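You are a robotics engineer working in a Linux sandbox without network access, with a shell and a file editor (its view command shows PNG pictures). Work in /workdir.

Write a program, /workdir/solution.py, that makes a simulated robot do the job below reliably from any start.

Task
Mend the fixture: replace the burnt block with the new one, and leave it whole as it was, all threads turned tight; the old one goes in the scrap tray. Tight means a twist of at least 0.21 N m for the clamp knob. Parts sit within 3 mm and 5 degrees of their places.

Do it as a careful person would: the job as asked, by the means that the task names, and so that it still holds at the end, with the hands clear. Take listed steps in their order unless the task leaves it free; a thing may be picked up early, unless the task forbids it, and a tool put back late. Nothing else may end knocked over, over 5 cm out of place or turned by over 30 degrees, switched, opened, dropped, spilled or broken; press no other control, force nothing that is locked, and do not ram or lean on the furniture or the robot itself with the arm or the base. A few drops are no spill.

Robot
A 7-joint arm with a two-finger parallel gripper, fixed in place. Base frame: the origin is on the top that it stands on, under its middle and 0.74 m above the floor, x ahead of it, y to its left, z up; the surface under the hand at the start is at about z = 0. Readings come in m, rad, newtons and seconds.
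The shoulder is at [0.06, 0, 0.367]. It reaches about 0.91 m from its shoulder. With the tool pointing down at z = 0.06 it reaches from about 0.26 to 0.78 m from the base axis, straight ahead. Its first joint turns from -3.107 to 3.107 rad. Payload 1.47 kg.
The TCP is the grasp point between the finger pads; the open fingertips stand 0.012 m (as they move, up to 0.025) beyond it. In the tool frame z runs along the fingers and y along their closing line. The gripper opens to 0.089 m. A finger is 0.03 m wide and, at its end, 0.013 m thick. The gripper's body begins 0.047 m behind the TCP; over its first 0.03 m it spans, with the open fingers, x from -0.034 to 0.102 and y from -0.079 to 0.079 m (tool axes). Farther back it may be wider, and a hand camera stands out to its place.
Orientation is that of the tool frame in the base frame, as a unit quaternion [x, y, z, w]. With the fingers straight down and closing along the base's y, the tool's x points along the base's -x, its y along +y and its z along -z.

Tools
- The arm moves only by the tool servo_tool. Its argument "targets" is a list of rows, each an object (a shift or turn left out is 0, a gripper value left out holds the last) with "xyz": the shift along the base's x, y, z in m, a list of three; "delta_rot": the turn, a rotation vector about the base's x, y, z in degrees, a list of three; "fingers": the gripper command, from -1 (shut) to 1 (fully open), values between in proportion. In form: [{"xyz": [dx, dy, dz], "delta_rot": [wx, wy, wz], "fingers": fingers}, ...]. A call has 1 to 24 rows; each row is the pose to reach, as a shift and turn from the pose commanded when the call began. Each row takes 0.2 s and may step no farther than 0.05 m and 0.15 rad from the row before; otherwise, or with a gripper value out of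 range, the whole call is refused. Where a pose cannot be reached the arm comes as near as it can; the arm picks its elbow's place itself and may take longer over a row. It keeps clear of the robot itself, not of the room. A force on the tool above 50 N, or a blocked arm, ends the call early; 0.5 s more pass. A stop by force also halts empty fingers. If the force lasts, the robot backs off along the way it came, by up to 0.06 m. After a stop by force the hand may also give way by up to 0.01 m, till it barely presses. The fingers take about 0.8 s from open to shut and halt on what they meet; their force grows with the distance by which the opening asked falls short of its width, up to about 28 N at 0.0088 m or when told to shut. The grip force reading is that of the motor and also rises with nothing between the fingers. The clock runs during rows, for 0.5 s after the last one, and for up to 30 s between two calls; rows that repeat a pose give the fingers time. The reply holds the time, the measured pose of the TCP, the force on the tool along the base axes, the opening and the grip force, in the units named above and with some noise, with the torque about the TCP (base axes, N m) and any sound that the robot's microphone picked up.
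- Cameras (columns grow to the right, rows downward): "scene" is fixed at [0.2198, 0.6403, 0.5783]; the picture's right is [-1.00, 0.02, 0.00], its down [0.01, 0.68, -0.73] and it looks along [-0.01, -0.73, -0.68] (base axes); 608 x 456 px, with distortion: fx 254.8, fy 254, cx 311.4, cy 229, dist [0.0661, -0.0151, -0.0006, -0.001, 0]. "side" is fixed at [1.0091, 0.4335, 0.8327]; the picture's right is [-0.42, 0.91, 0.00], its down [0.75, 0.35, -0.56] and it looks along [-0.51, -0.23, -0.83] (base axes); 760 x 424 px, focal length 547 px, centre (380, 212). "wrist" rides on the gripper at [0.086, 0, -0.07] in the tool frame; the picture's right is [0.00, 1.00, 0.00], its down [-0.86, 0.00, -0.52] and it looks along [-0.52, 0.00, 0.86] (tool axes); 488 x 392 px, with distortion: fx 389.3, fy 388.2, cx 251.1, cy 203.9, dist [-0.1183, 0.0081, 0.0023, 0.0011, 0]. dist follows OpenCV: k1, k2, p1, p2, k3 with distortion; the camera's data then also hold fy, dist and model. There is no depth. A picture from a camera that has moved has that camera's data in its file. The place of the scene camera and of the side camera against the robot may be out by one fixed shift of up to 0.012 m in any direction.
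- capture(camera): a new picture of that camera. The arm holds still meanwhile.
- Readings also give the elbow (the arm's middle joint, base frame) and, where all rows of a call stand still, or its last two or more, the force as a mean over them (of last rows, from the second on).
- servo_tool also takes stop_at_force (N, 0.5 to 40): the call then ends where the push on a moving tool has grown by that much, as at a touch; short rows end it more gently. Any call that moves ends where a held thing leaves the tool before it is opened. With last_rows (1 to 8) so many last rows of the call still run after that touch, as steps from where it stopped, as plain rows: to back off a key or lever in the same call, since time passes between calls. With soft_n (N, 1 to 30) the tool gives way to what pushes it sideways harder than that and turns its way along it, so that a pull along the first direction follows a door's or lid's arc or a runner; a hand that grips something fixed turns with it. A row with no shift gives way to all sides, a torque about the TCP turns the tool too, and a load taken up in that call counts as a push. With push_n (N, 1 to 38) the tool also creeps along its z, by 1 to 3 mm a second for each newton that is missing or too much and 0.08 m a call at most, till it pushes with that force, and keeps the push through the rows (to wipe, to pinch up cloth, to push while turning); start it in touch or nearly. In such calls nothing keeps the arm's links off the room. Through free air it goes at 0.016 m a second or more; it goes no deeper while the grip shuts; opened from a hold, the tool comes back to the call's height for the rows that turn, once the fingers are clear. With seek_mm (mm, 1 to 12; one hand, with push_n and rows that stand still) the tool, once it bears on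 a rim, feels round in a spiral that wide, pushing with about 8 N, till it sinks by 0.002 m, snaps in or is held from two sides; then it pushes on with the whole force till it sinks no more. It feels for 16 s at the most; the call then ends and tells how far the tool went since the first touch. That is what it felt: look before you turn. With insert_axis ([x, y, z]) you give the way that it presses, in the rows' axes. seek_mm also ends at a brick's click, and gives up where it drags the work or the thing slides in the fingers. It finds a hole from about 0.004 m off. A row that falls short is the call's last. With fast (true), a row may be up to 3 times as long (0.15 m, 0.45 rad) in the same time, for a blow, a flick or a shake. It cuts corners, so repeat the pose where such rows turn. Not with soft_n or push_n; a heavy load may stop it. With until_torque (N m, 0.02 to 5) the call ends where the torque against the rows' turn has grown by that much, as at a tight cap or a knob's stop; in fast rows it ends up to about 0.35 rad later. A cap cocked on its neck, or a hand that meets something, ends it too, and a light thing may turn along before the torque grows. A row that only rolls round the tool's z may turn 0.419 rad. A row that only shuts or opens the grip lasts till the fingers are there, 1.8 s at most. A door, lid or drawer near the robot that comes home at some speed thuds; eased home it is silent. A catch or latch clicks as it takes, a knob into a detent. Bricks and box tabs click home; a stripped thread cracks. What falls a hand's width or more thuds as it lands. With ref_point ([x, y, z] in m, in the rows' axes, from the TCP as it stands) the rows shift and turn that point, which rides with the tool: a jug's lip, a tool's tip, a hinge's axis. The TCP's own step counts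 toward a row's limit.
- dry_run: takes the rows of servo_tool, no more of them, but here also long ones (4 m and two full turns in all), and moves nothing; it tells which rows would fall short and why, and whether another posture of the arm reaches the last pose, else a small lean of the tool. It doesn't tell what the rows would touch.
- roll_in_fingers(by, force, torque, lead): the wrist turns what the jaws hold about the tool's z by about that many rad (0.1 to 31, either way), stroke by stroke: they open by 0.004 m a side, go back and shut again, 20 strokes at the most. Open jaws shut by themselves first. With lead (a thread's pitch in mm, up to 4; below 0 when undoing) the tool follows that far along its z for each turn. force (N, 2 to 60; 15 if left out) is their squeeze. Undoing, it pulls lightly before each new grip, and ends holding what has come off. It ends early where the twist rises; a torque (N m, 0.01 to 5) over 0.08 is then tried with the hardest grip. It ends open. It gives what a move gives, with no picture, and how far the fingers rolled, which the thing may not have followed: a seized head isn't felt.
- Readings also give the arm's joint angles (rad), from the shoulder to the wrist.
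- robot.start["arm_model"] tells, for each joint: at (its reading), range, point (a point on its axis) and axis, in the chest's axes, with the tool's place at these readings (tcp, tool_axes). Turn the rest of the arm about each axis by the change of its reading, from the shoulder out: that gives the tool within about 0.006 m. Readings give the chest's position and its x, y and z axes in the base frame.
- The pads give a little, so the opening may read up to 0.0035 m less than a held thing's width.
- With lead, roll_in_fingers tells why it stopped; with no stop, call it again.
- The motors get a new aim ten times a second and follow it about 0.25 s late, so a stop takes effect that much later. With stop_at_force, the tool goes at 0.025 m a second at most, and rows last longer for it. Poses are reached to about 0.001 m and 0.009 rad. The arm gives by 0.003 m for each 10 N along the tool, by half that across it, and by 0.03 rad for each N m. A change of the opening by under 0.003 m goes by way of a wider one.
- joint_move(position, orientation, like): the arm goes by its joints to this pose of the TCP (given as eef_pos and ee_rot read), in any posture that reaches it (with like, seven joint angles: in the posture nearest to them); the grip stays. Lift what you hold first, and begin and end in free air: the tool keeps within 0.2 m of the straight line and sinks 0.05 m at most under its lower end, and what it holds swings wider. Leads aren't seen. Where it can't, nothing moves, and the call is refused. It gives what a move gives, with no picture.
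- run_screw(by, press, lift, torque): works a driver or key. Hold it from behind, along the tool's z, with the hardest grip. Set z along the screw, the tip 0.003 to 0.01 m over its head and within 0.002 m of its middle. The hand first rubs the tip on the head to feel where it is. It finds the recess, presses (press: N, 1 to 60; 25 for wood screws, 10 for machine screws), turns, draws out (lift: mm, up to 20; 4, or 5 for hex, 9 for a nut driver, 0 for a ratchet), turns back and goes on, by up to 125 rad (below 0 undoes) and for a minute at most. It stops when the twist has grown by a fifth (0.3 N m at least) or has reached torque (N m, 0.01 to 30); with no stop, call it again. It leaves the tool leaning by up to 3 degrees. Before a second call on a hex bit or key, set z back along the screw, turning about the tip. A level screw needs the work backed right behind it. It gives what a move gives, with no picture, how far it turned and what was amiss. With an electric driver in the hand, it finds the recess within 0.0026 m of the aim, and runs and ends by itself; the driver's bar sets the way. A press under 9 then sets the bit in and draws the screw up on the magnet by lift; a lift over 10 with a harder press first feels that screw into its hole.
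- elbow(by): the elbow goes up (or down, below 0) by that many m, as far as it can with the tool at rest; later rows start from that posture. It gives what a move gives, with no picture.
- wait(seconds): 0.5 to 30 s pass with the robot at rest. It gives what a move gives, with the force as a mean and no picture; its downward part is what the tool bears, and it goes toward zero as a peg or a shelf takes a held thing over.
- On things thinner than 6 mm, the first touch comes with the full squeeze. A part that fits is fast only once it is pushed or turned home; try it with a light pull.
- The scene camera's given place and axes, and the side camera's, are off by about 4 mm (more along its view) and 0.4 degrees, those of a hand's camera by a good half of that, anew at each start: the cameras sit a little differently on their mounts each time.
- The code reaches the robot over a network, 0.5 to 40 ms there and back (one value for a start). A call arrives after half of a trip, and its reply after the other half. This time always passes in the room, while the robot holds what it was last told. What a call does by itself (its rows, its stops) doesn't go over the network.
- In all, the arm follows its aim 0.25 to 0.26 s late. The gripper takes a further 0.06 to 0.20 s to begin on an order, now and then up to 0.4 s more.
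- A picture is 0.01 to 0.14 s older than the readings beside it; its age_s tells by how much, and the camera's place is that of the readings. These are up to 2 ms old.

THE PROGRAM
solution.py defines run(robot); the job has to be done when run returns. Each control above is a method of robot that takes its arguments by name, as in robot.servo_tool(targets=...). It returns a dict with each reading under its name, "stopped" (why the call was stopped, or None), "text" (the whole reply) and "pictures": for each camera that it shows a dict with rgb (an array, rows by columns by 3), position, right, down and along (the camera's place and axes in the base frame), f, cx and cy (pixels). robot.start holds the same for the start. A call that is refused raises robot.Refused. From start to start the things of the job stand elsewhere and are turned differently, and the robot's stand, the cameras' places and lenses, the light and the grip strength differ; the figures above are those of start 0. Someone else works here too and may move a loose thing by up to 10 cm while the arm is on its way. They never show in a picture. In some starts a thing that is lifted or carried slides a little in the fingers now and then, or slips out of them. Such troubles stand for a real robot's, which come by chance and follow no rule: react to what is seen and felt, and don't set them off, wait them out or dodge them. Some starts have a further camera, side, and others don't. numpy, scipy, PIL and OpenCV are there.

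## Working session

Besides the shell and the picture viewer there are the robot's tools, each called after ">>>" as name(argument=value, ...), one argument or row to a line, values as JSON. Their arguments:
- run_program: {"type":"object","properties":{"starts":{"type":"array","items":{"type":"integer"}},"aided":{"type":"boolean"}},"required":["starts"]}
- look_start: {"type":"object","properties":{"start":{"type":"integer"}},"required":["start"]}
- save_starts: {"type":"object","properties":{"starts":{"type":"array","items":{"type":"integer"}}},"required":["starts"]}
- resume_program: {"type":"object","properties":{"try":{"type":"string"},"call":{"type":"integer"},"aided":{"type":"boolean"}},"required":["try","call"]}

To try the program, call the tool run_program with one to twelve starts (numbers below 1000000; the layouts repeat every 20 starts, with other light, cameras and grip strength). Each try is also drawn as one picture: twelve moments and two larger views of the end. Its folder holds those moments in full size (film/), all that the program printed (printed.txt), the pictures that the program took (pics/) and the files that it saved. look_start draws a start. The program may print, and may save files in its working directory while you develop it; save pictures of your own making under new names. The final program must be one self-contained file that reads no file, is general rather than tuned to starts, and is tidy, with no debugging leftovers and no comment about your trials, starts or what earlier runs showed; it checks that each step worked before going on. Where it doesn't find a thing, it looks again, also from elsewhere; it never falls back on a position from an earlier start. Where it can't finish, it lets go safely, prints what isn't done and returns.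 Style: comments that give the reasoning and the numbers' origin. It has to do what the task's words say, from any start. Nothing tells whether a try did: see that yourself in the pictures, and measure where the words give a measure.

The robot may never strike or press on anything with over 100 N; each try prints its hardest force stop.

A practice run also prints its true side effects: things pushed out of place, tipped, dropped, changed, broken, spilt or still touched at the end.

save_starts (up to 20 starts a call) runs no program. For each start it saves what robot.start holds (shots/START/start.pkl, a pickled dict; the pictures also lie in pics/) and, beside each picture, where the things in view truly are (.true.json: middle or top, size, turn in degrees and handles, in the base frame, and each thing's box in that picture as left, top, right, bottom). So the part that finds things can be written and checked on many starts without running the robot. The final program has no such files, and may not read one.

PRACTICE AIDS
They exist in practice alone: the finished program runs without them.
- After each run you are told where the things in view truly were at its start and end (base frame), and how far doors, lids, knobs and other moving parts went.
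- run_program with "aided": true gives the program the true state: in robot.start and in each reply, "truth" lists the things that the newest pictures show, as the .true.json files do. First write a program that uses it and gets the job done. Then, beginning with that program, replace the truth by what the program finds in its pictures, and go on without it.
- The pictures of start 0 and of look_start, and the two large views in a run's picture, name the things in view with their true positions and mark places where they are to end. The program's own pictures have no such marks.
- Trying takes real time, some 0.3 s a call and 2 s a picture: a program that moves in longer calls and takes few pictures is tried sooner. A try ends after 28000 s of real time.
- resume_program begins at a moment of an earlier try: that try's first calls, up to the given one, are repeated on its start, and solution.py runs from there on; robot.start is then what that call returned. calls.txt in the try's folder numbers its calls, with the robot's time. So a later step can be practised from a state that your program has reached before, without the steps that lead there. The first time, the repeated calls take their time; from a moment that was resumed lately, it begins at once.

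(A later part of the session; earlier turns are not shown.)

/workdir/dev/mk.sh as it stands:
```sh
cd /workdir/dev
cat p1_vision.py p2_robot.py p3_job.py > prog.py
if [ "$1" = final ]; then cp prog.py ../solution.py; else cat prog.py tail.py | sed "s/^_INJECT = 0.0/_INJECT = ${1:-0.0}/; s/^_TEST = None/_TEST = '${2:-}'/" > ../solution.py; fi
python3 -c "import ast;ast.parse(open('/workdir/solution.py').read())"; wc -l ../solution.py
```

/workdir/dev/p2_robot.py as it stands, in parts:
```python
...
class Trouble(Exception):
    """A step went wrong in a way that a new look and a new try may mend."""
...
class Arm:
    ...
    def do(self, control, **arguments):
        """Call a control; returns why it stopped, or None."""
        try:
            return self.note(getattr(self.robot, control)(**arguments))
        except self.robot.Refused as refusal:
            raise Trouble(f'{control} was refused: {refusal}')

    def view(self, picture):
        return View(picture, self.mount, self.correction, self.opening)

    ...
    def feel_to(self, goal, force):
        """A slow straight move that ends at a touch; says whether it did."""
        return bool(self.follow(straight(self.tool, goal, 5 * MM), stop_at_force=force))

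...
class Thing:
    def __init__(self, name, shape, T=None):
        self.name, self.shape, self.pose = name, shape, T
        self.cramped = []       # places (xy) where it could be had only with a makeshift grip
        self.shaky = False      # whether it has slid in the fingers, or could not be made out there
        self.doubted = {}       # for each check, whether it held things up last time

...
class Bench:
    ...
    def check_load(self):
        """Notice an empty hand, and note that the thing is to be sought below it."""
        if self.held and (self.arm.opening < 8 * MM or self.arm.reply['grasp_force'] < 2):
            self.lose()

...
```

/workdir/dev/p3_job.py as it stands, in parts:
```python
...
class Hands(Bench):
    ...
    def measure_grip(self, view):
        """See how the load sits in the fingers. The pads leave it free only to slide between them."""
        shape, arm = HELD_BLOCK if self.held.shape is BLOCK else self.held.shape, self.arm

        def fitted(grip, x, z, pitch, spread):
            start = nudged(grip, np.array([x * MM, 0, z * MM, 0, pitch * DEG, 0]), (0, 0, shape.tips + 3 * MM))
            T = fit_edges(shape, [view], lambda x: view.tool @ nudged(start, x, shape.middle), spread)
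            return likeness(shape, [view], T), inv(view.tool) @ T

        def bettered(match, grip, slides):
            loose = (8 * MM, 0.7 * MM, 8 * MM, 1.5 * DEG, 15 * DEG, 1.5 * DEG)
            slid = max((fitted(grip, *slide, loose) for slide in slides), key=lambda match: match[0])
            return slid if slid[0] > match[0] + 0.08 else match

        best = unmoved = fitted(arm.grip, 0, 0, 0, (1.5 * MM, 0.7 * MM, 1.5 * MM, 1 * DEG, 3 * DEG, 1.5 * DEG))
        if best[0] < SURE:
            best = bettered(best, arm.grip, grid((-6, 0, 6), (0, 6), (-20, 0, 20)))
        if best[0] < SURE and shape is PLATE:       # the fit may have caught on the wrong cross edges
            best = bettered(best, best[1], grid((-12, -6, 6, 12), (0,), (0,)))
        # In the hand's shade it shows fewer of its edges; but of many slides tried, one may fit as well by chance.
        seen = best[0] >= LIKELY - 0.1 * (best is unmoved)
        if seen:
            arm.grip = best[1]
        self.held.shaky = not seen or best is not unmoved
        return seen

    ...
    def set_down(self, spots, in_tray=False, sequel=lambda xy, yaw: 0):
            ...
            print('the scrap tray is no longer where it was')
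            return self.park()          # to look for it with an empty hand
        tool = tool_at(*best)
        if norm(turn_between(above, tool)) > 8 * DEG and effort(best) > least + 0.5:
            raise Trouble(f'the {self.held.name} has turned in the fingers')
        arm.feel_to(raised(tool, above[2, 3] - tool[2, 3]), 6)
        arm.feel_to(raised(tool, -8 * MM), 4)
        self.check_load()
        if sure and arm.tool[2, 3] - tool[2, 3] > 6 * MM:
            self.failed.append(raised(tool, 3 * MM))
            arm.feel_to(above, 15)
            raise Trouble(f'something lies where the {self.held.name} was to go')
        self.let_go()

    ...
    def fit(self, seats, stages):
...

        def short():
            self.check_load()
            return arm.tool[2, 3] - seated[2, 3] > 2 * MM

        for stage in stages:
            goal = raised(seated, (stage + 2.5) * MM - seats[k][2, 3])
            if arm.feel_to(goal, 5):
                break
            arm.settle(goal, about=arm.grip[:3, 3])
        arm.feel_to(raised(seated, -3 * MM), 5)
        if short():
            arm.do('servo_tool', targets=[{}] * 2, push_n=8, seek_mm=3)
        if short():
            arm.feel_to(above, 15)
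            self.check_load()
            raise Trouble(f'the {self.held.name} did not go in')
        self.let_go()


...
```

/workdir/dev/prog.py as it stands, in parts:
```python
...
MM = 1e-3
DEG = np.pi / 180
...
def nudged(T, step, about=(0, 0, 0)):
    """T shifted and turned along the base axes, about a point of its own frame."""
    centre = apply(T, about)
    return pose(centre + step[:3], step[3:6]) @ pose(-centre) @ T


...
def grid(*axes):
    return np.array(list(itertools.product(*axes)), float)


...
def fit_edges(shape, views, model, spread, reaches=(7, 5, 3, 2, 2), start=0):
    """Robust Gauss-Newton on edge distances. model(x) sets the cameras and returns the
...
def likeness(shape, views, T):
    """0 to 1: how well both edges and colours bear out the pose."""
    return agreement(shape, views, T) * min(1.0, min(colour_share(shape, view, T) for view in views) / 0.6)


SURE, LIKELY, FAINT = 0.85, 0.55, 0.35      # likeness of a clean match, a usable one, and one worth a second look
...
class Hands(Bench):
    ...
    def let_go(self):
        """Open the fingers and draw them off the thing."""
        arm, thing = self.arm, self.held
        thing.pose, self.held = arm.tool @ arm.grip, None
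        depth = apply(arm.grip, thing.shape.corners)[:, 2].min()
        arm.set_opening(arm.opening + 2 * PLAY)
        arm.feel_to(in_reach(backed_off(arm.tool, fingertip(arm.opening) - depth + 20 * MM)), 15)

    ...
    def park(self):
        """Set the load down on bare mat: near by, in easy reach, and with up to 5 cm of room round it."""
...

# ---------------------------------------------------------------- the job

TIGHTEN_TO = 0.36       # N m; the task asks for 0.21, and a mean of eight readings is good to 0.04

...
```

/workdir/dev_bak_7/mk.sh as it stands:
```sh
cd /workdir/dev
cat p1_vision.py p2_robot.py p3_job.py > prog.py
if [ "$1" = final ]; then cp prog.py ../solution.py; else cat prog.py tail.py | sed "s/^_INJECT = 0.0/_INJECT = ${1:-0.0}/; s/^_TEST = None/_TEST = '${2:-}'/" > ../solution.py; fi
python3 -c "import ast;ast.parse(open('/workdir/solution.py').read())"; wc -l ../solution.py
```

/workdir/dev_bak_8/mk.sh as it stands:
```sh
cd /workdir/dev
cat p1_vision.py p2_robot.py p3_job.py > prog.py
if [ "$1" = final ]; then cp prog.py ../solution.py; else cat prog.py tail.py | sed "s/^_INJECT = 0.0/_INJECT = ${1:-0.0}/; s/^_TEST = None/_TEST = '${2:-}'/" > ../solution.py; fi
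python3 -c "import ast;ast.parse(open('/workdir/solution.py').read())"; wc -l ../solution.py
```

```bash
cd /workdir/dev; python3 - <<'E'
s=open('p3_job.py').read()
a=s.index("        def fitted(grip, x, z, pitch, spread):"); b=s.index("        if best[0] < SURE:\n            best = bettered")
new='''        def fitted(grip, x, z, pitch, spread):
            start = nudged(grip, np.array([x * MM, 0, z * MM, 0, pitch * DEG, 0]), (0, 0, shape.tips + 3 * MM))
            T = fit_edges(shape, [view], lambda x: view.tool @ nudged(start, x, shape.middle), spread)
            return likeness(shape, [view], T), inv(view.tool) @ T

        def best_of(grip, slides, spread):
            return max((fitted(grip, *slide, spread) for slide in slides), key=lambda match: match[0])

        def bettered(match, grip, slides):
            slid = best_of(grip, slides, (8 * MM, 0.7 * MM, 8 * MM, 1.5 * DEG, 15 * DEG, 1.5 * DEG))
            return slid if slid[0] > match[0] + 0.08 else match

        # A chamfer is only 1.5 mm wide, so from a single start the fit could take one of its edges for the other.
        tight = (1.5 * MM, 0.7 * MM, 1.5 * MM, 1 * DEG, 3 * DEG, 1.5 * DEG)
        best = unmoved = best_of(arm.grip, grid((0, -1, 1), (0, 1), (0,)), tight)
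'''
s=s[:a]+new+s[b:]
open('p3_job.py','w').write(s)
E
bash mk.sh; OMP_NUM_THREADS=1 python3 t52.py 'new block'
```

```text
2153 ../solution.py
58 119s
037_start1015 122 tt 0 -1.0 33.6 p1.6 L0.97 | -0.7 33.3 p1.5 L0.96 shaky | -0.5 33.1 p1.3 L0.88
038_start200 147 tt 0 -1.6 33.2 p1.4 L0.80 | -1.3 33.0 p1.2 L0.75 | -2.1 33.7 p1.7 L0.79 shaky
038_start207 147 tt 0 -1.7 33.2 p1.9 L0.82 | -0.3 31.9 p1.1 L0.92 | -0.0 31.6 p0.9 L0.88
043_start224 173 tt 0 -0.6 32.9 p1.0 L0.84 | -2.3 34.4 p1.9 L0.89 | -0.5 32.8 p0.9 L0.84
044_start231 208 tt 9 -0.9 31.1 p3.9 L0.70 | -0.7 31.0 p3.8 L0.71 | -1.0 31.3 p3.9 L0.70
044_start257 178 tt 0 -1.7 32.9 p1.3 L0.60 | -0.1 31.2 p-2.0 L0.63 | -0.1 31.3 p-1.8 L0.63
049_start261 141 tt 0 -1.1 33.4 p1.2 L0.94 | -1.0 33.3 p1.1 L0.92 shaky | -0.5 32.8 p0.8 L0.83
058_start5013 122 tt None -1.5 34.4 p1.8 L0.79 | 0.5 32.6 p0.8 L0.77 | 0.5 32.6 p0.7 L0.77
062_start1100 169 tt 0 -2.2 33.0 p1.5 L0.70 | -0.9 31.8 p1.0 L0.68 | -2.7 33.4 p1.7 L0.70
062_start1107 158 tt 0 -0.9 32.8 p1.5 L0.83 shaky | -0.1 32.0 p1.1 L0.76 | -0.4 32.4 p1.2 L0.81
median [-0.51  0.07 32.65  1.32  0.82  1.    0.  ] mad [0.47 0.15 0.53 0.26 0.09 0.   0.  ]
```

```bash
cd /workdir/dev; python3 - <<'E'
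s=open('p3_job.py').read()
a=s.index("        def fitted(grip, x, z, pitch, spread):"); b=s.index("        def best_of(")
new='''        def fitted(grip, x, z, pitch, spread):
            T = fit_edges(shape, [view], lambda step: view.tool @ nudged(grip, step, shape.middle), spread,
                          start=np.array([x * MM, 0, z * MM, 0, pitch * DEG, 0]))
            return likeness(shape, [view], T), inv(view.tool) @ T

'''
s=s[:a]+new+s[b:]
old='''        def short():
            self.check_load()
            return arm.tool[2, 3] - seated[2, 3] > 2 * MM
'''
new='''        def short():
            self.check_load()
            return arm.tool[2, 3] - seated[2, 3]
'''
assert old in s; s=s.replace(old,new)
old='''        if short():
            arm.do('servo_tool', targets=[{}] * 2, push_n=8, seek_mm=3)
        if short():
            arm.feel_to(above, 15)
            self.check_load()
'''
new='''        if short() > 2 * MM:
            arm.do('servo_tool', targets=[{}] * 2, push_n=8, seek_mm=3)
        # A part that is a little askew in the fingers meets the floor early, and drops home when it is let go.
        if short() > 0.65 * (stages[-1] * MM - seats[k][2, 3]):
            arm.feel_to(above, 15)
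            self.check_load()
'''
assert old in s; s=s.replace(old,new)
open('p3_job.py','w').write(s)
E
bash mk.sh; OMP_NUM_THREADS=1 python3 t52.py 'new block'; OMP_NUM_THREADS=1 python3 t52.py 'guide plate' | cut -c1-170
```

```text
2154 ../solution.py
58 139s
037_start1015 122 tt 0 -0.4 33.1 p1.3 L0.85 | -0.7 33.3 p1.5 L0.96 shaky | -0.7 33.3 p1.5 L0.96 shaky
038_start219 151 tt 0 -0.6 32.4 p1.5 L0.75 | -0.5 32.3 p1.4 L0.72 | -1.1 32.8 p1.6 L0.83 shaky
044_start231 208 tt 9 -0.9 31.1 p3.9 L0.70 | -0.9 31.1 p3.9 L0.71 | -1.0 31.3 p3.9 L0.70
042_start223 203 tt 0 -1.0 33.6 p1.3 L0.92 | -0.9 33.5 p1.2 L0.90 | -1.3 33.9 p1.4 L0.94 shaky
042_start235 163 tt 0 -1.5 35.6 p2.4 L0.89 shaky | -1.7 35.8 p2.5 L0.88 shaky | -1.6 35.7 p2.4 L0.88 shaky
044_start241 208 tt 0 0.1 32.7 p1.3 L0.80 | 0.1 32.7 p1.3 L0.80 | -0.2 32.9 p1.4 L0.90 shaky
044_start246 169 tt 0 -0.4 32.4 p1.2 L0.80 shaky | -0.7 32.6 p1.4 L0.82 shaky | -0.2 32.2 p1.1 L0.72
044_start257 178 tt 0 -0.4 31.8 p0.7 L0.59 | 0.0 31.2 p-2.1 L0.63 | 0.0 31.1 p-2.1 L0.61
049_start261 141 tt 0 -0.6 33.0 p0.9 L0.83 | -1.1 33.4 p1.2 L0.94 shaky | -0.5 32.8 p0.8 L0.83
049_start274 147 tt 0 -0.4 32.8 p1.0 L0.84 | -0.2 32.6 p0.8 L0.84 | -1.2 33.6 p1.4 L0.77 shaky
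057_start1049 164 tt None 0.1 32.1 p1.5 L0.96 shaky | 0.3 31.9 p1.4 L0.86 | -0.4 32.6 p1.8 L0.96
058_start5002 142 tt None 1.3 31.9 p-1.0 L0.64 | 1.3 31.8 p-1.0 L0.64 | -0.3 33.7 p1.6 L0.64
057_start5055 147 tt None -0.6 32.1 p1.7 L0.80 | -0.4 32.0 p1.6 L0.83 | -0.3 31.8 p1.6 L0.83 shaky
062_start1105 126 tt 0 -1.4 33.0 p1.0 L0.76 shaky | -0.7 32.3 p0.7 L0.68 | -0.6 32.2 p0.7 L0.68
median [-0.35  0.11 32.36  1.16  0.8   1.    0.  ] mad [0.41 0.15 0.5  0.25 0.09 0.   0.  ]
66 193s
043_start252 175 tt 0 -2.2 24.2 p0.6 L0.86 shaky | -2.2 24.2 p0.6 L0.86 | -2.2 24.2 p0.6 L0.86
median [ 0.31  0.12 25.01  0.38  0.85  1.    0.  ] mad [0.26 0.15 0.45 0.21 0.03 0.   0.  ]
```

```bash
cd /workdir; for f in runs/0[3-6]*/printed.txt; do c=$(grep -c 'did not go in' $f); [ $c -gt 0 ] && echo "$f $(grep 'did not go in' $f | sed 's/ did not go in.*//; s/the //' | tr '\n' ';' | cut -c1-110)"; done; echo; grep -c push_n runs/0[4-6]*/log.txt | grep -v ':0' | tr '\n' ' '; ls runs/0[4-6]*/log.txt | wc -l
```

```text
runs/036_start1010/printed.txt #196 guide plate;
runs/042_start239/printed.txt #270 guide plate;#284 guide plate;
runs/046_start246/printed.txt #38 guide plate;#47 guide plate;#61 guide plate;#69 guide plate;#76 guide plate;#90 guide plate;#97 guide plat
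runs/057_start5022/printed.txt #133 new block;
runs/057_start5038/printed.txt #170 guide plate;
runs/060_start1078/printed.txt new block;
runs/061_start1078/printed.txt #219 new block;
runs/062_start1105/printed.txt #137 new block;#151 new block;#161 new block;#169 new block;#176 new block;#183 new block;#191 new block;#204 

runs/041_start231/log.txt:2 runs/041_start233/log.txt:1 runs/042_start227/log.txt:1 runs/042_start231/log.txt:1 runs/042_start235/log.txt:2 runs/042_start239/log.txt:3 runs/043_start246/log.txt:1 runs/043_start257/log.txt:1 runs/044_start231/log.txt:3 runs/044_start241/log.txt:1 runs/044_start246/log.txt:1 runs/046_start246/log.txt:15 runs/049_start261/log.txt:6 runs/049_start266/log.txt:4 runs/049_start274/log.txt:6 runs/050_start286/log.txt:1 runs/057_start5022/log.txt:1 runs/057_start5038/log.txt:1 runs/061_start1078/log.txt:14 runs/062_start1071/log.txt:1 runs/062_start1105/log.txt:12 runs/062_start1106/log.txt:1 runs/062_start1107/log.txt:1 70
```

```bash
cd /workdir/dev; python3 - <<'E'
s=open('p3_job.py').read()
a=s.index("        # A part that is a little askew in the fingers"); b=s.index("\n\n# ---------------------------------------------------------------- the job")
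new='''        # A part that is a little askew in the fingers meets the floor early, and drops home when it is let go.
        if short() < 0.65 * (stages[-1] * MM - seats[k][2, 3]):
            return self.let_go()
        thing = self.held
        thing.misses += 1
        arm.feel_to(above, 15)
        self.check_load()
        if thing.misses % 2 == 0:       # this grip has failed twice
            self.park()
        raise Trouble(f'the {thing.name} did not go in')
'''
s=s[:a]+new+s[b:]
open('p3_job.py','w').write(s)
s=open('p2_robot.py').read()
old="        self.doubted = {}  "
new="        self.misses = 0         # how often it has not gone into its seat\n"+old
assert s.count(old)==1; s=s.replace(old,new)
open('p2_robot.py','w').write(s)
E
bash mk.sh; awk 'length>120' prog.py; grep -n "def short" -A22 p3_job.py
```

```text
2159 ../solution.py
374:        def short():
375-            self.check_load()
376-            return arm.tool[2, 3] - seated[2, 3]
377-
378-        for stage in stages:
379-            goal = raised(seated, (stage + 2.5) * MM - seats[k][2, 3])
380-            if arm.feel_to(goal, 5):
381-                break
382-            arm.settle(goal, about=arm.grip[:3, 3])
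383-        arm.feel_to(raised(seated, -3 * MM), 5)
384-        if short() > 2 * MM:
385-            arm.do('servo_tool', targets=[{}] * 2, push_n=8, seek_mm=3)
386-        # A part that is a little askew in the fingers meets the floor early, and drops home when it is let go.
387-        if short() < 0.65 * (stages[-1] * MM - seats[k][2, 3]):
388-            return self.let_go()
389-        thing = self.held
390-        thing.misses += 1
391-        arm.feel_to(above, 15)
392-        self.check_load()
393-        if thing.misses % 2 == 0:       # this grip has failed twice
394-            self.park()
395-        raise Trouble(f'the {thing.name} did not go in')
396-
```

>>> run_program(
  starts=[1105,1110,1111,1112,1113,1114,1115,1116,1117,1118,1119,1125],
  aided=true,
)

```text
start 1105: the program ran to its end; ended at 785 s after 296 calls; force stops 0; side effects: none; picture: runs/063_start1105/film.png
truly, at the start (base frame, m): block middle [0.2, -0.522, 0.026], turned 90.0 degrees; block middle [0.215, -0.662, 0.01], turned -8.0 degrees; guide plate middle [0.2, -0.47, 0.036], turned 90.0 degrees; clamp knob middle [0.2, -0.47, 0.057], turned 90.0 degrees; burnt block middle [0.2, -0.418, 0.026], turned 90.0 degrees; scrap top [0.1, -0.209, 0.004], turned 55.0 degrees; scrap tray middle [0.1, -0.209, 0.014], turned 55.0 degrees
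truly, at the end (base frame, m): block middle [0.2, -0.522, 0.026], turned 90.0 degrees; block middle [0.2, -0.418, 0.026], turned 90.0 degrees; guide plate middle [0.2, -0.471, 0.036], turned 89.0 degrees; clamp knob middle [0.2, -0.47, 0.057], turned -1.0 degrees; burnt block middle [0.098, -0.211, 0.014], turned 55.0 degrees; scrap top [0.1, -0.209, 0.004], turned 55.0 degrees; fixture leaflet middle [-0.04, -0.586, 0.133], turned 87.0 degrees
#75 LOST guide plate z 0.067
#131 the new block is no longer as it was; trying again
#295 The fixture is mended; the knob took 0.36 N m.
cpu 71 calls 296

start 1110: the program ran to its end; ended at 669 s after 247 calls; force stops 0; side effects: none; picture: runs/063_start1110/film.png
truly, at the start (base frame, m): block middle [0.409, 0.197, 0.026], turned 45.0 degrees; block middle [0.282, 0.056, 0.01], turned -119.0 degrees; guide plate middle [0.445, 0.233, 0.036], turned 45.0 degrees; clamp knob middle [0.445, 0.233, 0.057], turned 45.0 degrees; burnt block middle [0.482, 0.27, 0.026], turned 45.0 degrees; scrap top [0.67, 0.339, 0.004], turned 72.0 degrees; fixture leaflet middle [0.351, 0.521, 0.133], turned 63.0 degrees; exchange stand middle [0.2, 0.144, 0.005], turned 22.0 degrees
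truly, at the end (base frame, m): block middle [0.409, 0.197, 0.026], turned 45.0 degrees; block middle [0.483, 0.27, 0.026], turned -135.0 degrees; guide plate middle [0.447, 0.233, 0.036], turned 45.0 degrees; clamp knob middle [0.445, 0.233, 0.057], turned -42.0 degrees; burnt block middle [0.67, 0.34, 0.014], turned 73.0 degrees; scrap top [0.67, 0.339, 0.004], turned 72.0 degrees; fixture leaflet middle [0.351, 0.521, 0.133], turned 63.0 degrees; scrap tray middle [0.67, 0.339, 0.014], turned 72.0 degrees
#246 The fixture is mended; the knob took 0.37 N m.
cpu 44 calls 247

start 1111: the program ran to its end; ended at 645 s after 231 calls; force stops 0; side effects: none; picture: runs/063_start1111/film.png
truly, at the start (base frame, m): block middle [0.472, 0.25, 0.026], turned -180.0 degrees; block middle [0.667, 0.131, 0.01], turned 39.0 degrees; guide plate middle [0.42, 0.25, 0.036], turned -180.0 degrees; clamp knob middle [0.42, 0.25, 0.057], turned -180.0 degrees; burnt block middle [0.368, 0.25, 0.026], turned -180.0 degrees; scrap top [0.16, 0.29, 0.004], turned 160.0 degrees; scrap tray middle [0.16, 0.29, 0.014], turned 160.0 degrees
truly, at the end (base frame, m): block middle [0.472, 0.25, 0.026], turned 180.0 degrees; block middle [0.368, 0.25, 0.026], turned 0.0 degrees; guide plate middle [0.419, 0.25, 0.036], turned 179.0 degrees; clamp knob middle [0.42, 0.25, 0.057], turned 103.0 degrees; burnt block middle [0.16, 0.29, 0.014], turned -109.0 degrees; scrap top [0.16, 0.29, 0.004], turned 160.0 degrees; exchange stand middle [0.585, 0.132, 0.005], turned -177.0 degrees; fixture leaflet middle [0.449, -0.062, 0.133], turned -171.0 degrees; scrap tray middle [0.16, 0.29, 0.014], turned 160.0 degrees
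#230 The fixture is mended; the knob took 0.37 N m.
cpu 47 calls 231

start 1112: the program ran to its end; ended at 692 s after 262 calls; force stops 0; side effects: none; picture: runs/063_start1112/film.png
truly, at the start (base frame, m): block middle [0.409, 0.126, 0.026], turned 45.0 degrees; block middle [0.384, 0.238, 0.01], turned -157.0 degrees; guide plate middle [0.445, 0.163, 0.036], turned 45.0 degrees; clamp knob middle [0.445, 0.163, 0.057], turned 45.0 degrees; burnt block middle [0.482, 0.199, 0.026], turned 45.0 degrees; scrap top [0.652, 0.392, 0.004], turned 47.0 degrees
truly, at the end (base frame, m): block middle [0.409, 0.126, 0.026], turned 45.0 degrees; block middle [0.482, 0.2, 0.026], turned -135.0 degrees; guide plate middle [0.445, 0.163, 0.036], turned 45.0 degrees; clamp knob middle [0.445, 0.163, 0.057], turned -39.0 degrees; burnt block middle [0.653, 0.39, 0.014], turned 137.0 degrees; scrap top [0.652, 0.392, 0.004], turned 47.0 degrees; fixture leaflet middle [0.325, 0.441, 0.133], turned 48.0 degrees; exchange stand middle [0.227, 0.135, 0.005], turned 47.0 degrees
#105 something lies where the burnt block was to go; trying again
#111 something lies where the burnt block was to go; trying again
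#261 The fixture is mended; the knob took 0.36 N m.
cpu 46 calls 262

start 1113: the program ran to its end; ended at 767 s after 305 calls; force stops 0; side effects: none; picture: runs/063_start1113/film.png
truly, at the start (base frame, m): block middle [0.522, 0.25, 0.026], turned -180.0 degrees; block middle [0.694, 0.338, 0.01], turned 112.0 degrees; guide plate middle [0.47, 0.25, 0.036], turned -180.0 degrees; clamp knob middle [0.47, 0.25, 0.057], turned -180.0 degrees; burnt block middle [0.418, 0.25, 0.026], turned -180.0 degrees; scrap top [0.183, 0.269, 0.004], turned 170.0 degrees; scrap tray middle [0.183, 0.269, 0.014], turned 170.0 degrees; exchange stand middle [0.658, 0.217, 0.005], turned -168.0 degrees
truly, at the end (base frame, m): block middle [0.522, 0.25, 0.026], turned 180.0 degrees; block middle [0.418, 0.25, 0.026], turned 180.0 degrees; guide plate middle [0.469, 0.251, 0.036], turned 179.0 degrees; clamp knob middle [0.47, 0.25, 0.057], turned 60.0 degrees; burnt block middle [0.182, 0.265, 0.014], turned -97.0 degrees; scrap top [0.183, 0.269, 0.004], turned 170.0 degrees; exchange stand middle [0.658, 0.217, 0.005], turned -168.0 degrees; fixture leaflet middle [0.472, -0.068, 0.133], turned 176.0 degrees
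#140 LOST new block z 0.034
#173 the guide plate is no longer as it was; trying again
#304 The fixture is mended; the knob took 0.37 N m.
cpu 67 calls 305

start 1114: the program ran to its end; ended at 691 s after 267 calls; force stops 0; side effects: none; picture: runs/063_start1114/film.png
truly, at the start (base frame, m): block middle [0.25, -0.572, 0.026], turned 90.0 degrees; block middle [0.259, -0.728, 0.01], turned 26.0 degrees; guide plate middle [0.25, -0.52, 0.036], turned 90.0 degrees; clamp knob middle [0.25, -0.52, 0.057], turned 90.0 degrees; burnt block middle [0.25, -0.468, 0.026], turned 90.0 degrees; scrap top [0.274, -0.263, 0.004], turned 74.0 degrees; scrap tray middle [0.274, -0.263, 0.014], turned 74.0 degrees
truly, at the end (base frame, m): block middle [0.25, -0.572, 0.026], turned 90.0 degrees; block middle [0.25, -0.468, 0.026], turned 90.0 degrees; guide plate middle [0.25, -0.521, 0.036], turned 89.0 degrees; clamp knob middle [0.25, -0.52, 0.057], turned -28.0 degrees; burnt block middle [0.274, -0.264, 0.014], turned 74.0 degrees; scrap top [0.274, -0.263, 0.004], turned 74.0 degrees; exchange stand middle [0.138, -0.636, 0.005], turned 82.0 degrees; fixture leaflet middle [-0.076, -0.503, 0.133], turned 79.0 degrees; scrap tray middle [0.274, -0.263, 0.014], turned 74.0 degrees
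#266 The fixture is mended; the knob took 0.36 N m.
cpu 49 calls 267

start 1115: the program ran to its end; ended at 715 s after 272 calls; force stops 0; side effects: none; picture: runs/063_start1115/film.png
truly, at the start (base frame, m): block middle [0.409, 0.197, 0.026], turned 45.0 degrees; block middle [0.505, 0.058, 0.01], turned 44.0 degrees; guide plate middle [0.445, 0.233, 0.036], turned 45.0 degrees; clamp knob middle [0.445, 0.233, 0.057], turned 45.0 degrees; burnt block middle [0.482, 0.27, 0.026], turned 45.0 degrees; scrap top [0.653, 0.365, 0.004], turned 19.0 degrees
truly, at the end (base frame, m): block middle [0.409, 0.197, 0.026], turned 45.0 degrees; block middle [0.482, 0.27, 0.026], turned 45.0 degrees; guide plate middle [0.445, 0.234, 0.036], turned 45.0 degrees; clamp knob middle [0.445, 0.233, 0.057], turned -47.0 degrees; burnt block middle [0.653, 0.367, 0.014], turned 19.0 degrees; scrap top [0.653, 0.365, 0.004], turned 19.0 degrees; fixture leaflet middle [0.326, 0.505, 0.133], turned 45.0 degrees; scrap tray middle [0.653, 0.365, 0.014], turned 19.0 degrees; exchange stand middle [0.187, 0.206, 0.005], turned 48.0 degrees
#150 LOST guide plate z 0.065
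#271 The fixture is mended; the knob took 0.36 N m.
cpu 52 calls 272

start 1116: the program ran to its end; ended at 678 s after 246 calls; force stops 0; side effects: none; picture: runs/063_start1116/film.png
truly, at the start (base frame, m): block middle [0.428, -0.25, 0.026], turned 0.0 degrees; block middle [0.297, -0.206, 0.01], turned -3.0 degrees; guide plate middle [0.48, -0.25, 0.036], turned 0.0 degrees; clamp knob middle [0.48, -0.25, 0.057], turned 0.0 degrees; burnt block middle [0.532, -0.25, 0.026], turned 0.0 degrees; scrap top [0.685, -0.294, 0.004], turned -1.0 degrees; fixture leaflet middle [0.578, 0.094, 0.133], turned 1.0 degrees
truly, at the end (base frame, m): block middle [0.428, -0.25, 0.026], turned 0.0 degrees; block middle [0.532, -0.25, 0.026], turned 0.0 degrees; guide plate middle [0.481, -0.25, 0.036], turned 0.0 degrees; clamp knob middle [0.48, -0.25, 0.057], turned -92.0 degrees; burnt block middle [0.686, -0.295, 0.014], turned -91.0 degrees; scrap top [0.685, -0.294, 0.004], turned -1.0 degrees; scrap tray middle [0.685, -0.294, 0.014], turned -1.0 degrees
#107 something lies where the burnt block was to go; trying again
#245 The fixture is mended; the knob took 0.36 N m.
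cpu 51 calls 246

start 1117: the program ran to its end; ended at 704 s after 259 calls; force stops 0; side effects: none; picture: runs/063_start1117/film.png
truly, at the start (base frame, m): block middle [0.25, -0.572, 0.026], turned 90.0 degrees; block middle [0.197, -0.681, 0.01], turned 81.0 degrees; guide plate middle [0.25, -0.52, 0.036], turned 90.0 degrees; clamp knob middle [0.25, -0.52, 0.057], turned 90.0 degrees; burnt block middle [0.25, -0.468, 0.026], turned 90.0 degrees; scrap top [0.292, -0.233, 0.004], turned 95.0 degrees; scrap tray middle [0.292, -0.233, 0.014], turned 95.0 degrees
truly, at the end (base frame, m): block middle [0.25, -0.572, 0.026], turned 90.0 degrees; block middle [0.25, -0.468, 0.026], turned 90.0 degrees; guide plate middle [0.25, -0.521, 0.036], turned 89.0 degrees; clamp knob middle [0.25, -0.52, 0.057], turned -45.0 degrees; burnt block middle [0.291, -0.235, 0.014], turned 94.0 degrees; scrap top [0.292, -0.233, 0.004], turned 95.0 degrees; fixture leaflet middle [-0.058, -0.556, 0.133], turned 73.0 degrees; exchange stand middle [0.266, -0.775, 0.005], turned 85.0 degrees
#141 the guide plate is no longer as it was; trying again
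#258 The fixture is mended; the knob took 0.38 N m.
cpu 55 calls 259

start 1118: the program ran to its end; ended at 700 s after 269 calls; force stops 0; side effects: none; picture: runs/063_start1118/film.png
truly, at the start (base frame, m): block middle [0.572, 0.25, 0.026], turned -180.0 degrees; block middle [0.483, 0.143, 0.01], turned -111.0 degrees; guide plate middle [0.52, 0.25, 0.036], turned -180.0 degrees; clamp knob middle [0.52, 0.25, 0.057], turned -180.0 degrees; burnt block middle [0.468, 0.25, 0.026], turned -180.0 degrees; scrap top [0.332, 0.209, 0.004], turned -168.0 degrees; fixture leaflet middle [0.518, -0.012, 0.133], turned 179.0 degrees; scrap tray middle [0.332, 0.209, 0.014], turned -168.0 degrees
truly, at the end (base frame, m): block middle [0.572, 0.25, 0.026], turned 180.0 degrees; block middle [0.468, 0.25, 0.026], turned 180.0 degrees; guide plate middle [0.52, 0.251, 0.036], turned 180.0 degrees; clamp knob middle [0.52, 0.25, 0.057], turned 92.0 degrees; burnt block middle [0.332, 0.21, 0.014], turned -167.0 degrees; scrap top [0.332, 0.209, 0.004], turned -168.0 degrees; fixture leaflet middle [0.518, -0.012, 0.133], turned 179.0 degrees; scrap tray middle [0.332, 0.209, 0.014], turned -168.0 degrees; exchange stand middle [0.731, 0.266, 0.005], turned 151.0 degrees
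#151 LOST guide plate z 0.015
#268 The fixture is mended; the knob took 0.36 N m.
cpu 62 calls 269

start 1119: the program ran to its end; ended at 691 s after 252 calls; force stops 0; side effects: none; picture: runs/063_start1119/film.png
truly, at the start (base frame, m): block middle [0.378, 0.1, 0.026], turned 0.0 degrees; block middle [0.197, 0.269, 0.01], turned 161.0 degrees; guide plate middle [0.43, 0.1, 0.036], turned 0.0 degrees; clamp knob middle [0.43, 0.1, 0.057], turned 0.0 degrees; burnt block middle [0.482, 0.1, 0.026], turned 0.0 degrees; scrap top [0.712, 0.132, 0.004], turned -16.0 degrees
truly, at the end (base frame, m): block middle [0.378, 0.1, 0.026], turned 0.0 degrees; block middle [0.482, 0.1, 0.026], turned 0.0 degrees; guide plate middle [0.429, 0.1, 0.036], turned -1.0 degrees; clamp knob middle [0.43, 0.1, 0.057], turned -86.0 degrees; burnt block middle [0.712, 0.132, 0.014], turned -16.0 degrees; scrap top [0.712, 0.132, 0.004], turned -16.0 degrees; fixture leaflet middle [0.485, 0.362, 0.133], turned -8.0 degrees; exchange stand middle [0.213, 0.115, 0.005], turned -2.0 degrees
#251 The fixture is mended; the knob took 0.36 N m.
cpu 57 calls 252

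start 1125: the program ran to its end; ended at 684 s after 253 calls; force stops 0; side effects: none; picture: runs/063_start1125/film.png
truly, at the start (base frame, m): block middle [0.2, -0.522, 0.026], turned 90.0 degrees; block middle [0.215, -0.662, 0.01], turned -8.0 degrees; guide plate middle [0.2, -0.47, 0.036], turned 90.0 degrees; clamp knob middle [0.2, -0.47, 0.057], turned 90.0 degrees; burnt block middle [0.2, -0.418, 0.026], turned 90.0 degrees; scrap top [0.1, -0.209, 0.004], turned 55.0 degrees; fixture leaflet middle [-0.04, -0.586, 0.133], turned 87.0 degrees; scrap tray middle [0.1, -0.209, 0.014], turned 55.0 degrees; exchange stand middle [0.233, -0.756, 0.005], turned 84.0 degrees
truly, at the end (base frame, m): block middle [0.2, -0.522, 0.026], turned 90.0 degrees; block middle [0.2, -0.418, 0.026], turned -90.0 degrees; guide plate middle [0.201, -0.47, 0.036], turned 90.0 degrees; clamp knob middle [0.2, -0.47, 0.057], turned -3.0 degrees; burnt block middle [0.104, -0.211, 0.014], turned 56.0 degrees; scrap top [0.1, -0.209, 0.004], turned 55.0 degrees; fixture leaflet middle [-0.04, -0.586, 0.133], turned 87.0 degrees
#252 The fixture is mended; the knob took 0.41 N m.
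cpu 55 calls 253
```

```bash
cd /workdir; for r in 1112 1116; do grep -h 'grip burnt\|let_go burnt\|close_on burnt\|stopped in\|recognise. burnt' runs/063_start$r/log.txt | awk '/close_on burnt/{f=1} f' | cut -c1-140 | head -9; echo; done; for r in runs/06[23]*; do grep -h -B1 'grip burnt' $r/log.txt | grep -v '^--' | paste - - | head -1 | awk -v r=${r#runs/} '{printf "%s L%s ", r, $2; for(i=11;i<=NF;i++) printf "%s ",$i; print ""}'; done | sed 's/dyaw.*truetilt/tt/' | cut -c1-120
```

```text
 #93 close_on burnt block [482.5, 199.4, 16.0] yaw 45.1 tilt 0.0 ERR [0.5, 0.4, 0.0] dyaw 0.1 truetilt 0 lean [-0.  0.  0.] twist -0.35 w 0.
 #102 grip burnt block True [-1.   0.4 27.5] pitch 8.1 ERR [0.4, 0.1, 3.7] dyaw -0.1 truetilt 6
   #104 t=341.9 servo_tool {'stop_at_force': 4} [0.6492, 0.3873, 0.0401] j7 -0.31 force: [-0.1, 0.5, 0.5] | wrist_torque: [0.02, 0.03, 0.02]
 #108 grip burnt block True [-1.2  0.4 27.1] pitch 9.0 ERR [0.0, -0.5, 4.4] dyaw -0.2 truetilt 8
   #110 t=354.5 servo_tool {'stop_at_force': 4} [0.6512, 0.393, 0.0386] j7 1.44 force: [0.0, 0.2, 0.4] | wrist_torque: [0.01, 0.02, -0.01] |
 #115 grip burnt block True [-0.3  0.4 29.2] pitch 3.9 ERR [-0.4, 0.4, 2.1] dyaw -0.8 truetilt 10
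   #117 t=371.1 servo_tool {'stop_at_force': 4} [0.6519, 0.388, 0.0376] j7 -1.81 force: [-0.4, -0.4, 0.0] | wrist_torque: [0.01, 0.0, 0.01] 
 #117 let_go burnt block [653.4, 391.0, 8.5] yaw 136.1 tilt 5.3
 #121 recognise1 burnt block 0.91 [653.4, 390.0, 4.1] yaw 136.6 tilt 0.8 ERR [0.3, 0.0, 0.1] dyaw -0.4 truetilt 0

 #98 close_on burnt block [533.0, -250.1, 16.0] yaw -0.5 tilt 0.0 ERR [1.0, -0.1, -0.0] dyaw -0.5 truetilt 0 lean [-0.  0.  0.] twist -0.48 
 #104 grip burnt block True [ 0.5  0.1 31.2] pitch 3.2 ERR [1.9, 0.3, 4.6] dyaw -0.8 truetilt 2
   #106 t=341.2 servo_tool {'stop_at_force': 4} [0.6836, -0.2935, 0.0414] j7 -0.42 force: [-1.4, 0.0, 0.1] | wrist_torque: [-0.05, 0.06, 0.0
 #110 grip burnt block True [-1.4  0.3 35.2] pitch 1.3 ERR [-0.8, 0.2, 0.4] dyaw -0.2 truetilt 5
   #112 t=353.3 servo_tool {'stop_at_force': 4} [0.6854, -0.2955, 0.0411] j7 1.05 force: [0.3, -0.1, 0.2] | wrist_torque: [0.01, 0.0, 0.0] |
 #112 let_go burnt block [685.2, -295.0, 5.8] yaw -92.0 tilt 0.3
 #117 recognise1 burnt block 0.93 [685.4, -295.0, 4.0] yaw -91.8 tilt 0.0 ERR [-0.6, -0.0, -0.0] dyaw -0.8 truetilt 0
   #142 t=402.4 servo_tool {'stop_at_force': 5} [0.5327, -0.2507, 0.0508] j7 -0.46 force: [-0.3, -0.6, 0.2] | wrist_torque: [0.02, 0.01, 0.0
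   #166 t=437.4 servo_tool {'stop_at_force': 5} [0.4814, -0.2497, 0.0549] j7 -0.55 force: [0.1, -0.2, -0.2] | wrist_torque: [-0.03, 0.1, 0.0

062_start1071 L0.56 True [-1.2 0.6 31.9] pitch -1.3 ERR [0.1, -0.6, 0.5] tt 12 
062_start1078 L0.75 True [-1. -0.1 31.1] pitch 3.0 ERR [-0.2, 0.1, 0.2] tt 0 
062_start1100 L0.73 True [-1.6 0.2 30. ] pitch 3.0 ERR [0.8, -0.5, 0.1] tt 6 
062_start1101 L0.76 True [-0.8 0.2 32.4] pitch 4.0 ERR [0.5, 0.3, 1.8] tt 18 
062_start1102 L0.93 True [-0.3 -0.5 30.9] pitch 2.1 ERR [-0.2, 0.2, 0.3] tt 0 
062_start1103 L0.81 True [-0.3 0.3 31.1] pitch 2.8 ERR [0.7, 0.3, 0.4] tt 12 
062_start1104 L0.77 True [-1.4 -0. 33.4] pitch 3.3 ERR [-0.1, 0.6, 2.1] tt 13 
062_start1105 L0.74 True [-1. 0.1 29.6] pitch 2.9 ERR [0.4, 0.3, 1.8] tt 12 
062_start1106 L0.77 True [-1.6 0.2 32.7] pitch 2.6 ERR [-0.2, -0.4, -1.0] tt 1 
062_start1107 L0.98 True [-0.8 -0. 31.9] pitch 2.7 ERR [0.3, 0.7, 0.5] tt 0 
062_start1108 L0.94 True [-2. -0.2 32. ] pitch 3.4 ERR [0.3, 0.0, -0.2] tt 0 
062_start1109 L0.81 True [-0.7 0.1 30.1] pitch 3.2 ERR [-0.1, 0.7, -0.2] tt 0 
063_start1105 L0.74 True [-0.9 0.1 29.5] pitch 3.0 ERR [-0.0, 0.5, 1.5] tt 12 
063_start1110 L0.99 True [-2. 0.1 32.5] pitch 2.8 ERR [0.1, -1.4, 0.9] tt 1 
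063_start1111 L0.59 True [-0.8 0.5 31.9] pitch -1.0 ERR [0.1, -0.1, -0.4] tt 12 
063_start1112 L0.56 True [-1. 0.4 27.5] pitch 8.1 ERR [0.4, 0.1, 3.7] tt 6 
063_start1113 L0.73 True [-1.3 0.4 32.8] pitch 2.6 ERR [1.0, 1.0, 0.9] tt 24 
063_start1114 L0.57 True [-0.7 0. 31.8] pitch 1.5 ERR [0.4, 0.3, -0.1] tt 0 
063_start1115 L0.81 True [-0.9 0.5 31.1] pitch 3.0 ERR [-0.0, -0.7, 0.2] tt 1 
063_start1116 L0.84 True [ 0.5 0.1 31.2] pitch 3.2 ERR [1.9, 0.3, 4.6] tt 2 
063_start1117 L0.93 True [-0.8 -0.1 29.5] pitch 2.4 ERR [0.3, 1.7, 1.7] tt 0 
063_start1118 L0.75 True [-0.8 0.1 32.1] pitch 3.2 ERR [0.1, -0.3, -0.5] tt 0 
063_start1119 L0.98 True [-0.3 0.3 32. ] pitch 1.9 ERR [0.1, 0.1, 0.6] tt 0 
063_start1125 L0.73 True [-1.1 0.1 33. ] pitch 2.9 ERR [-0.2, -0.0, 1.1] tt 12 
```

```bash
cd /workdir/dev; python3 - <<'E'
s=open('p3_job.py').read()
old="        if sure and arm.tool[2, 3] - tool[2, 3] > 6 * MM:\n"
new="        if sure and arm.tool[2, 3] - tool[2, 3] > 8 * MM:       # the flattest thing on the bench is 10 mm high\n"
assert old in s; s=s.replace(old,new)
open('p3_job.py','w').write(s)
E
bash mk.sh; rm -rf ../dev_bak_9; cp -r ../dev ../dev_bak_9
```

```text
2159 ../solution.py
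```

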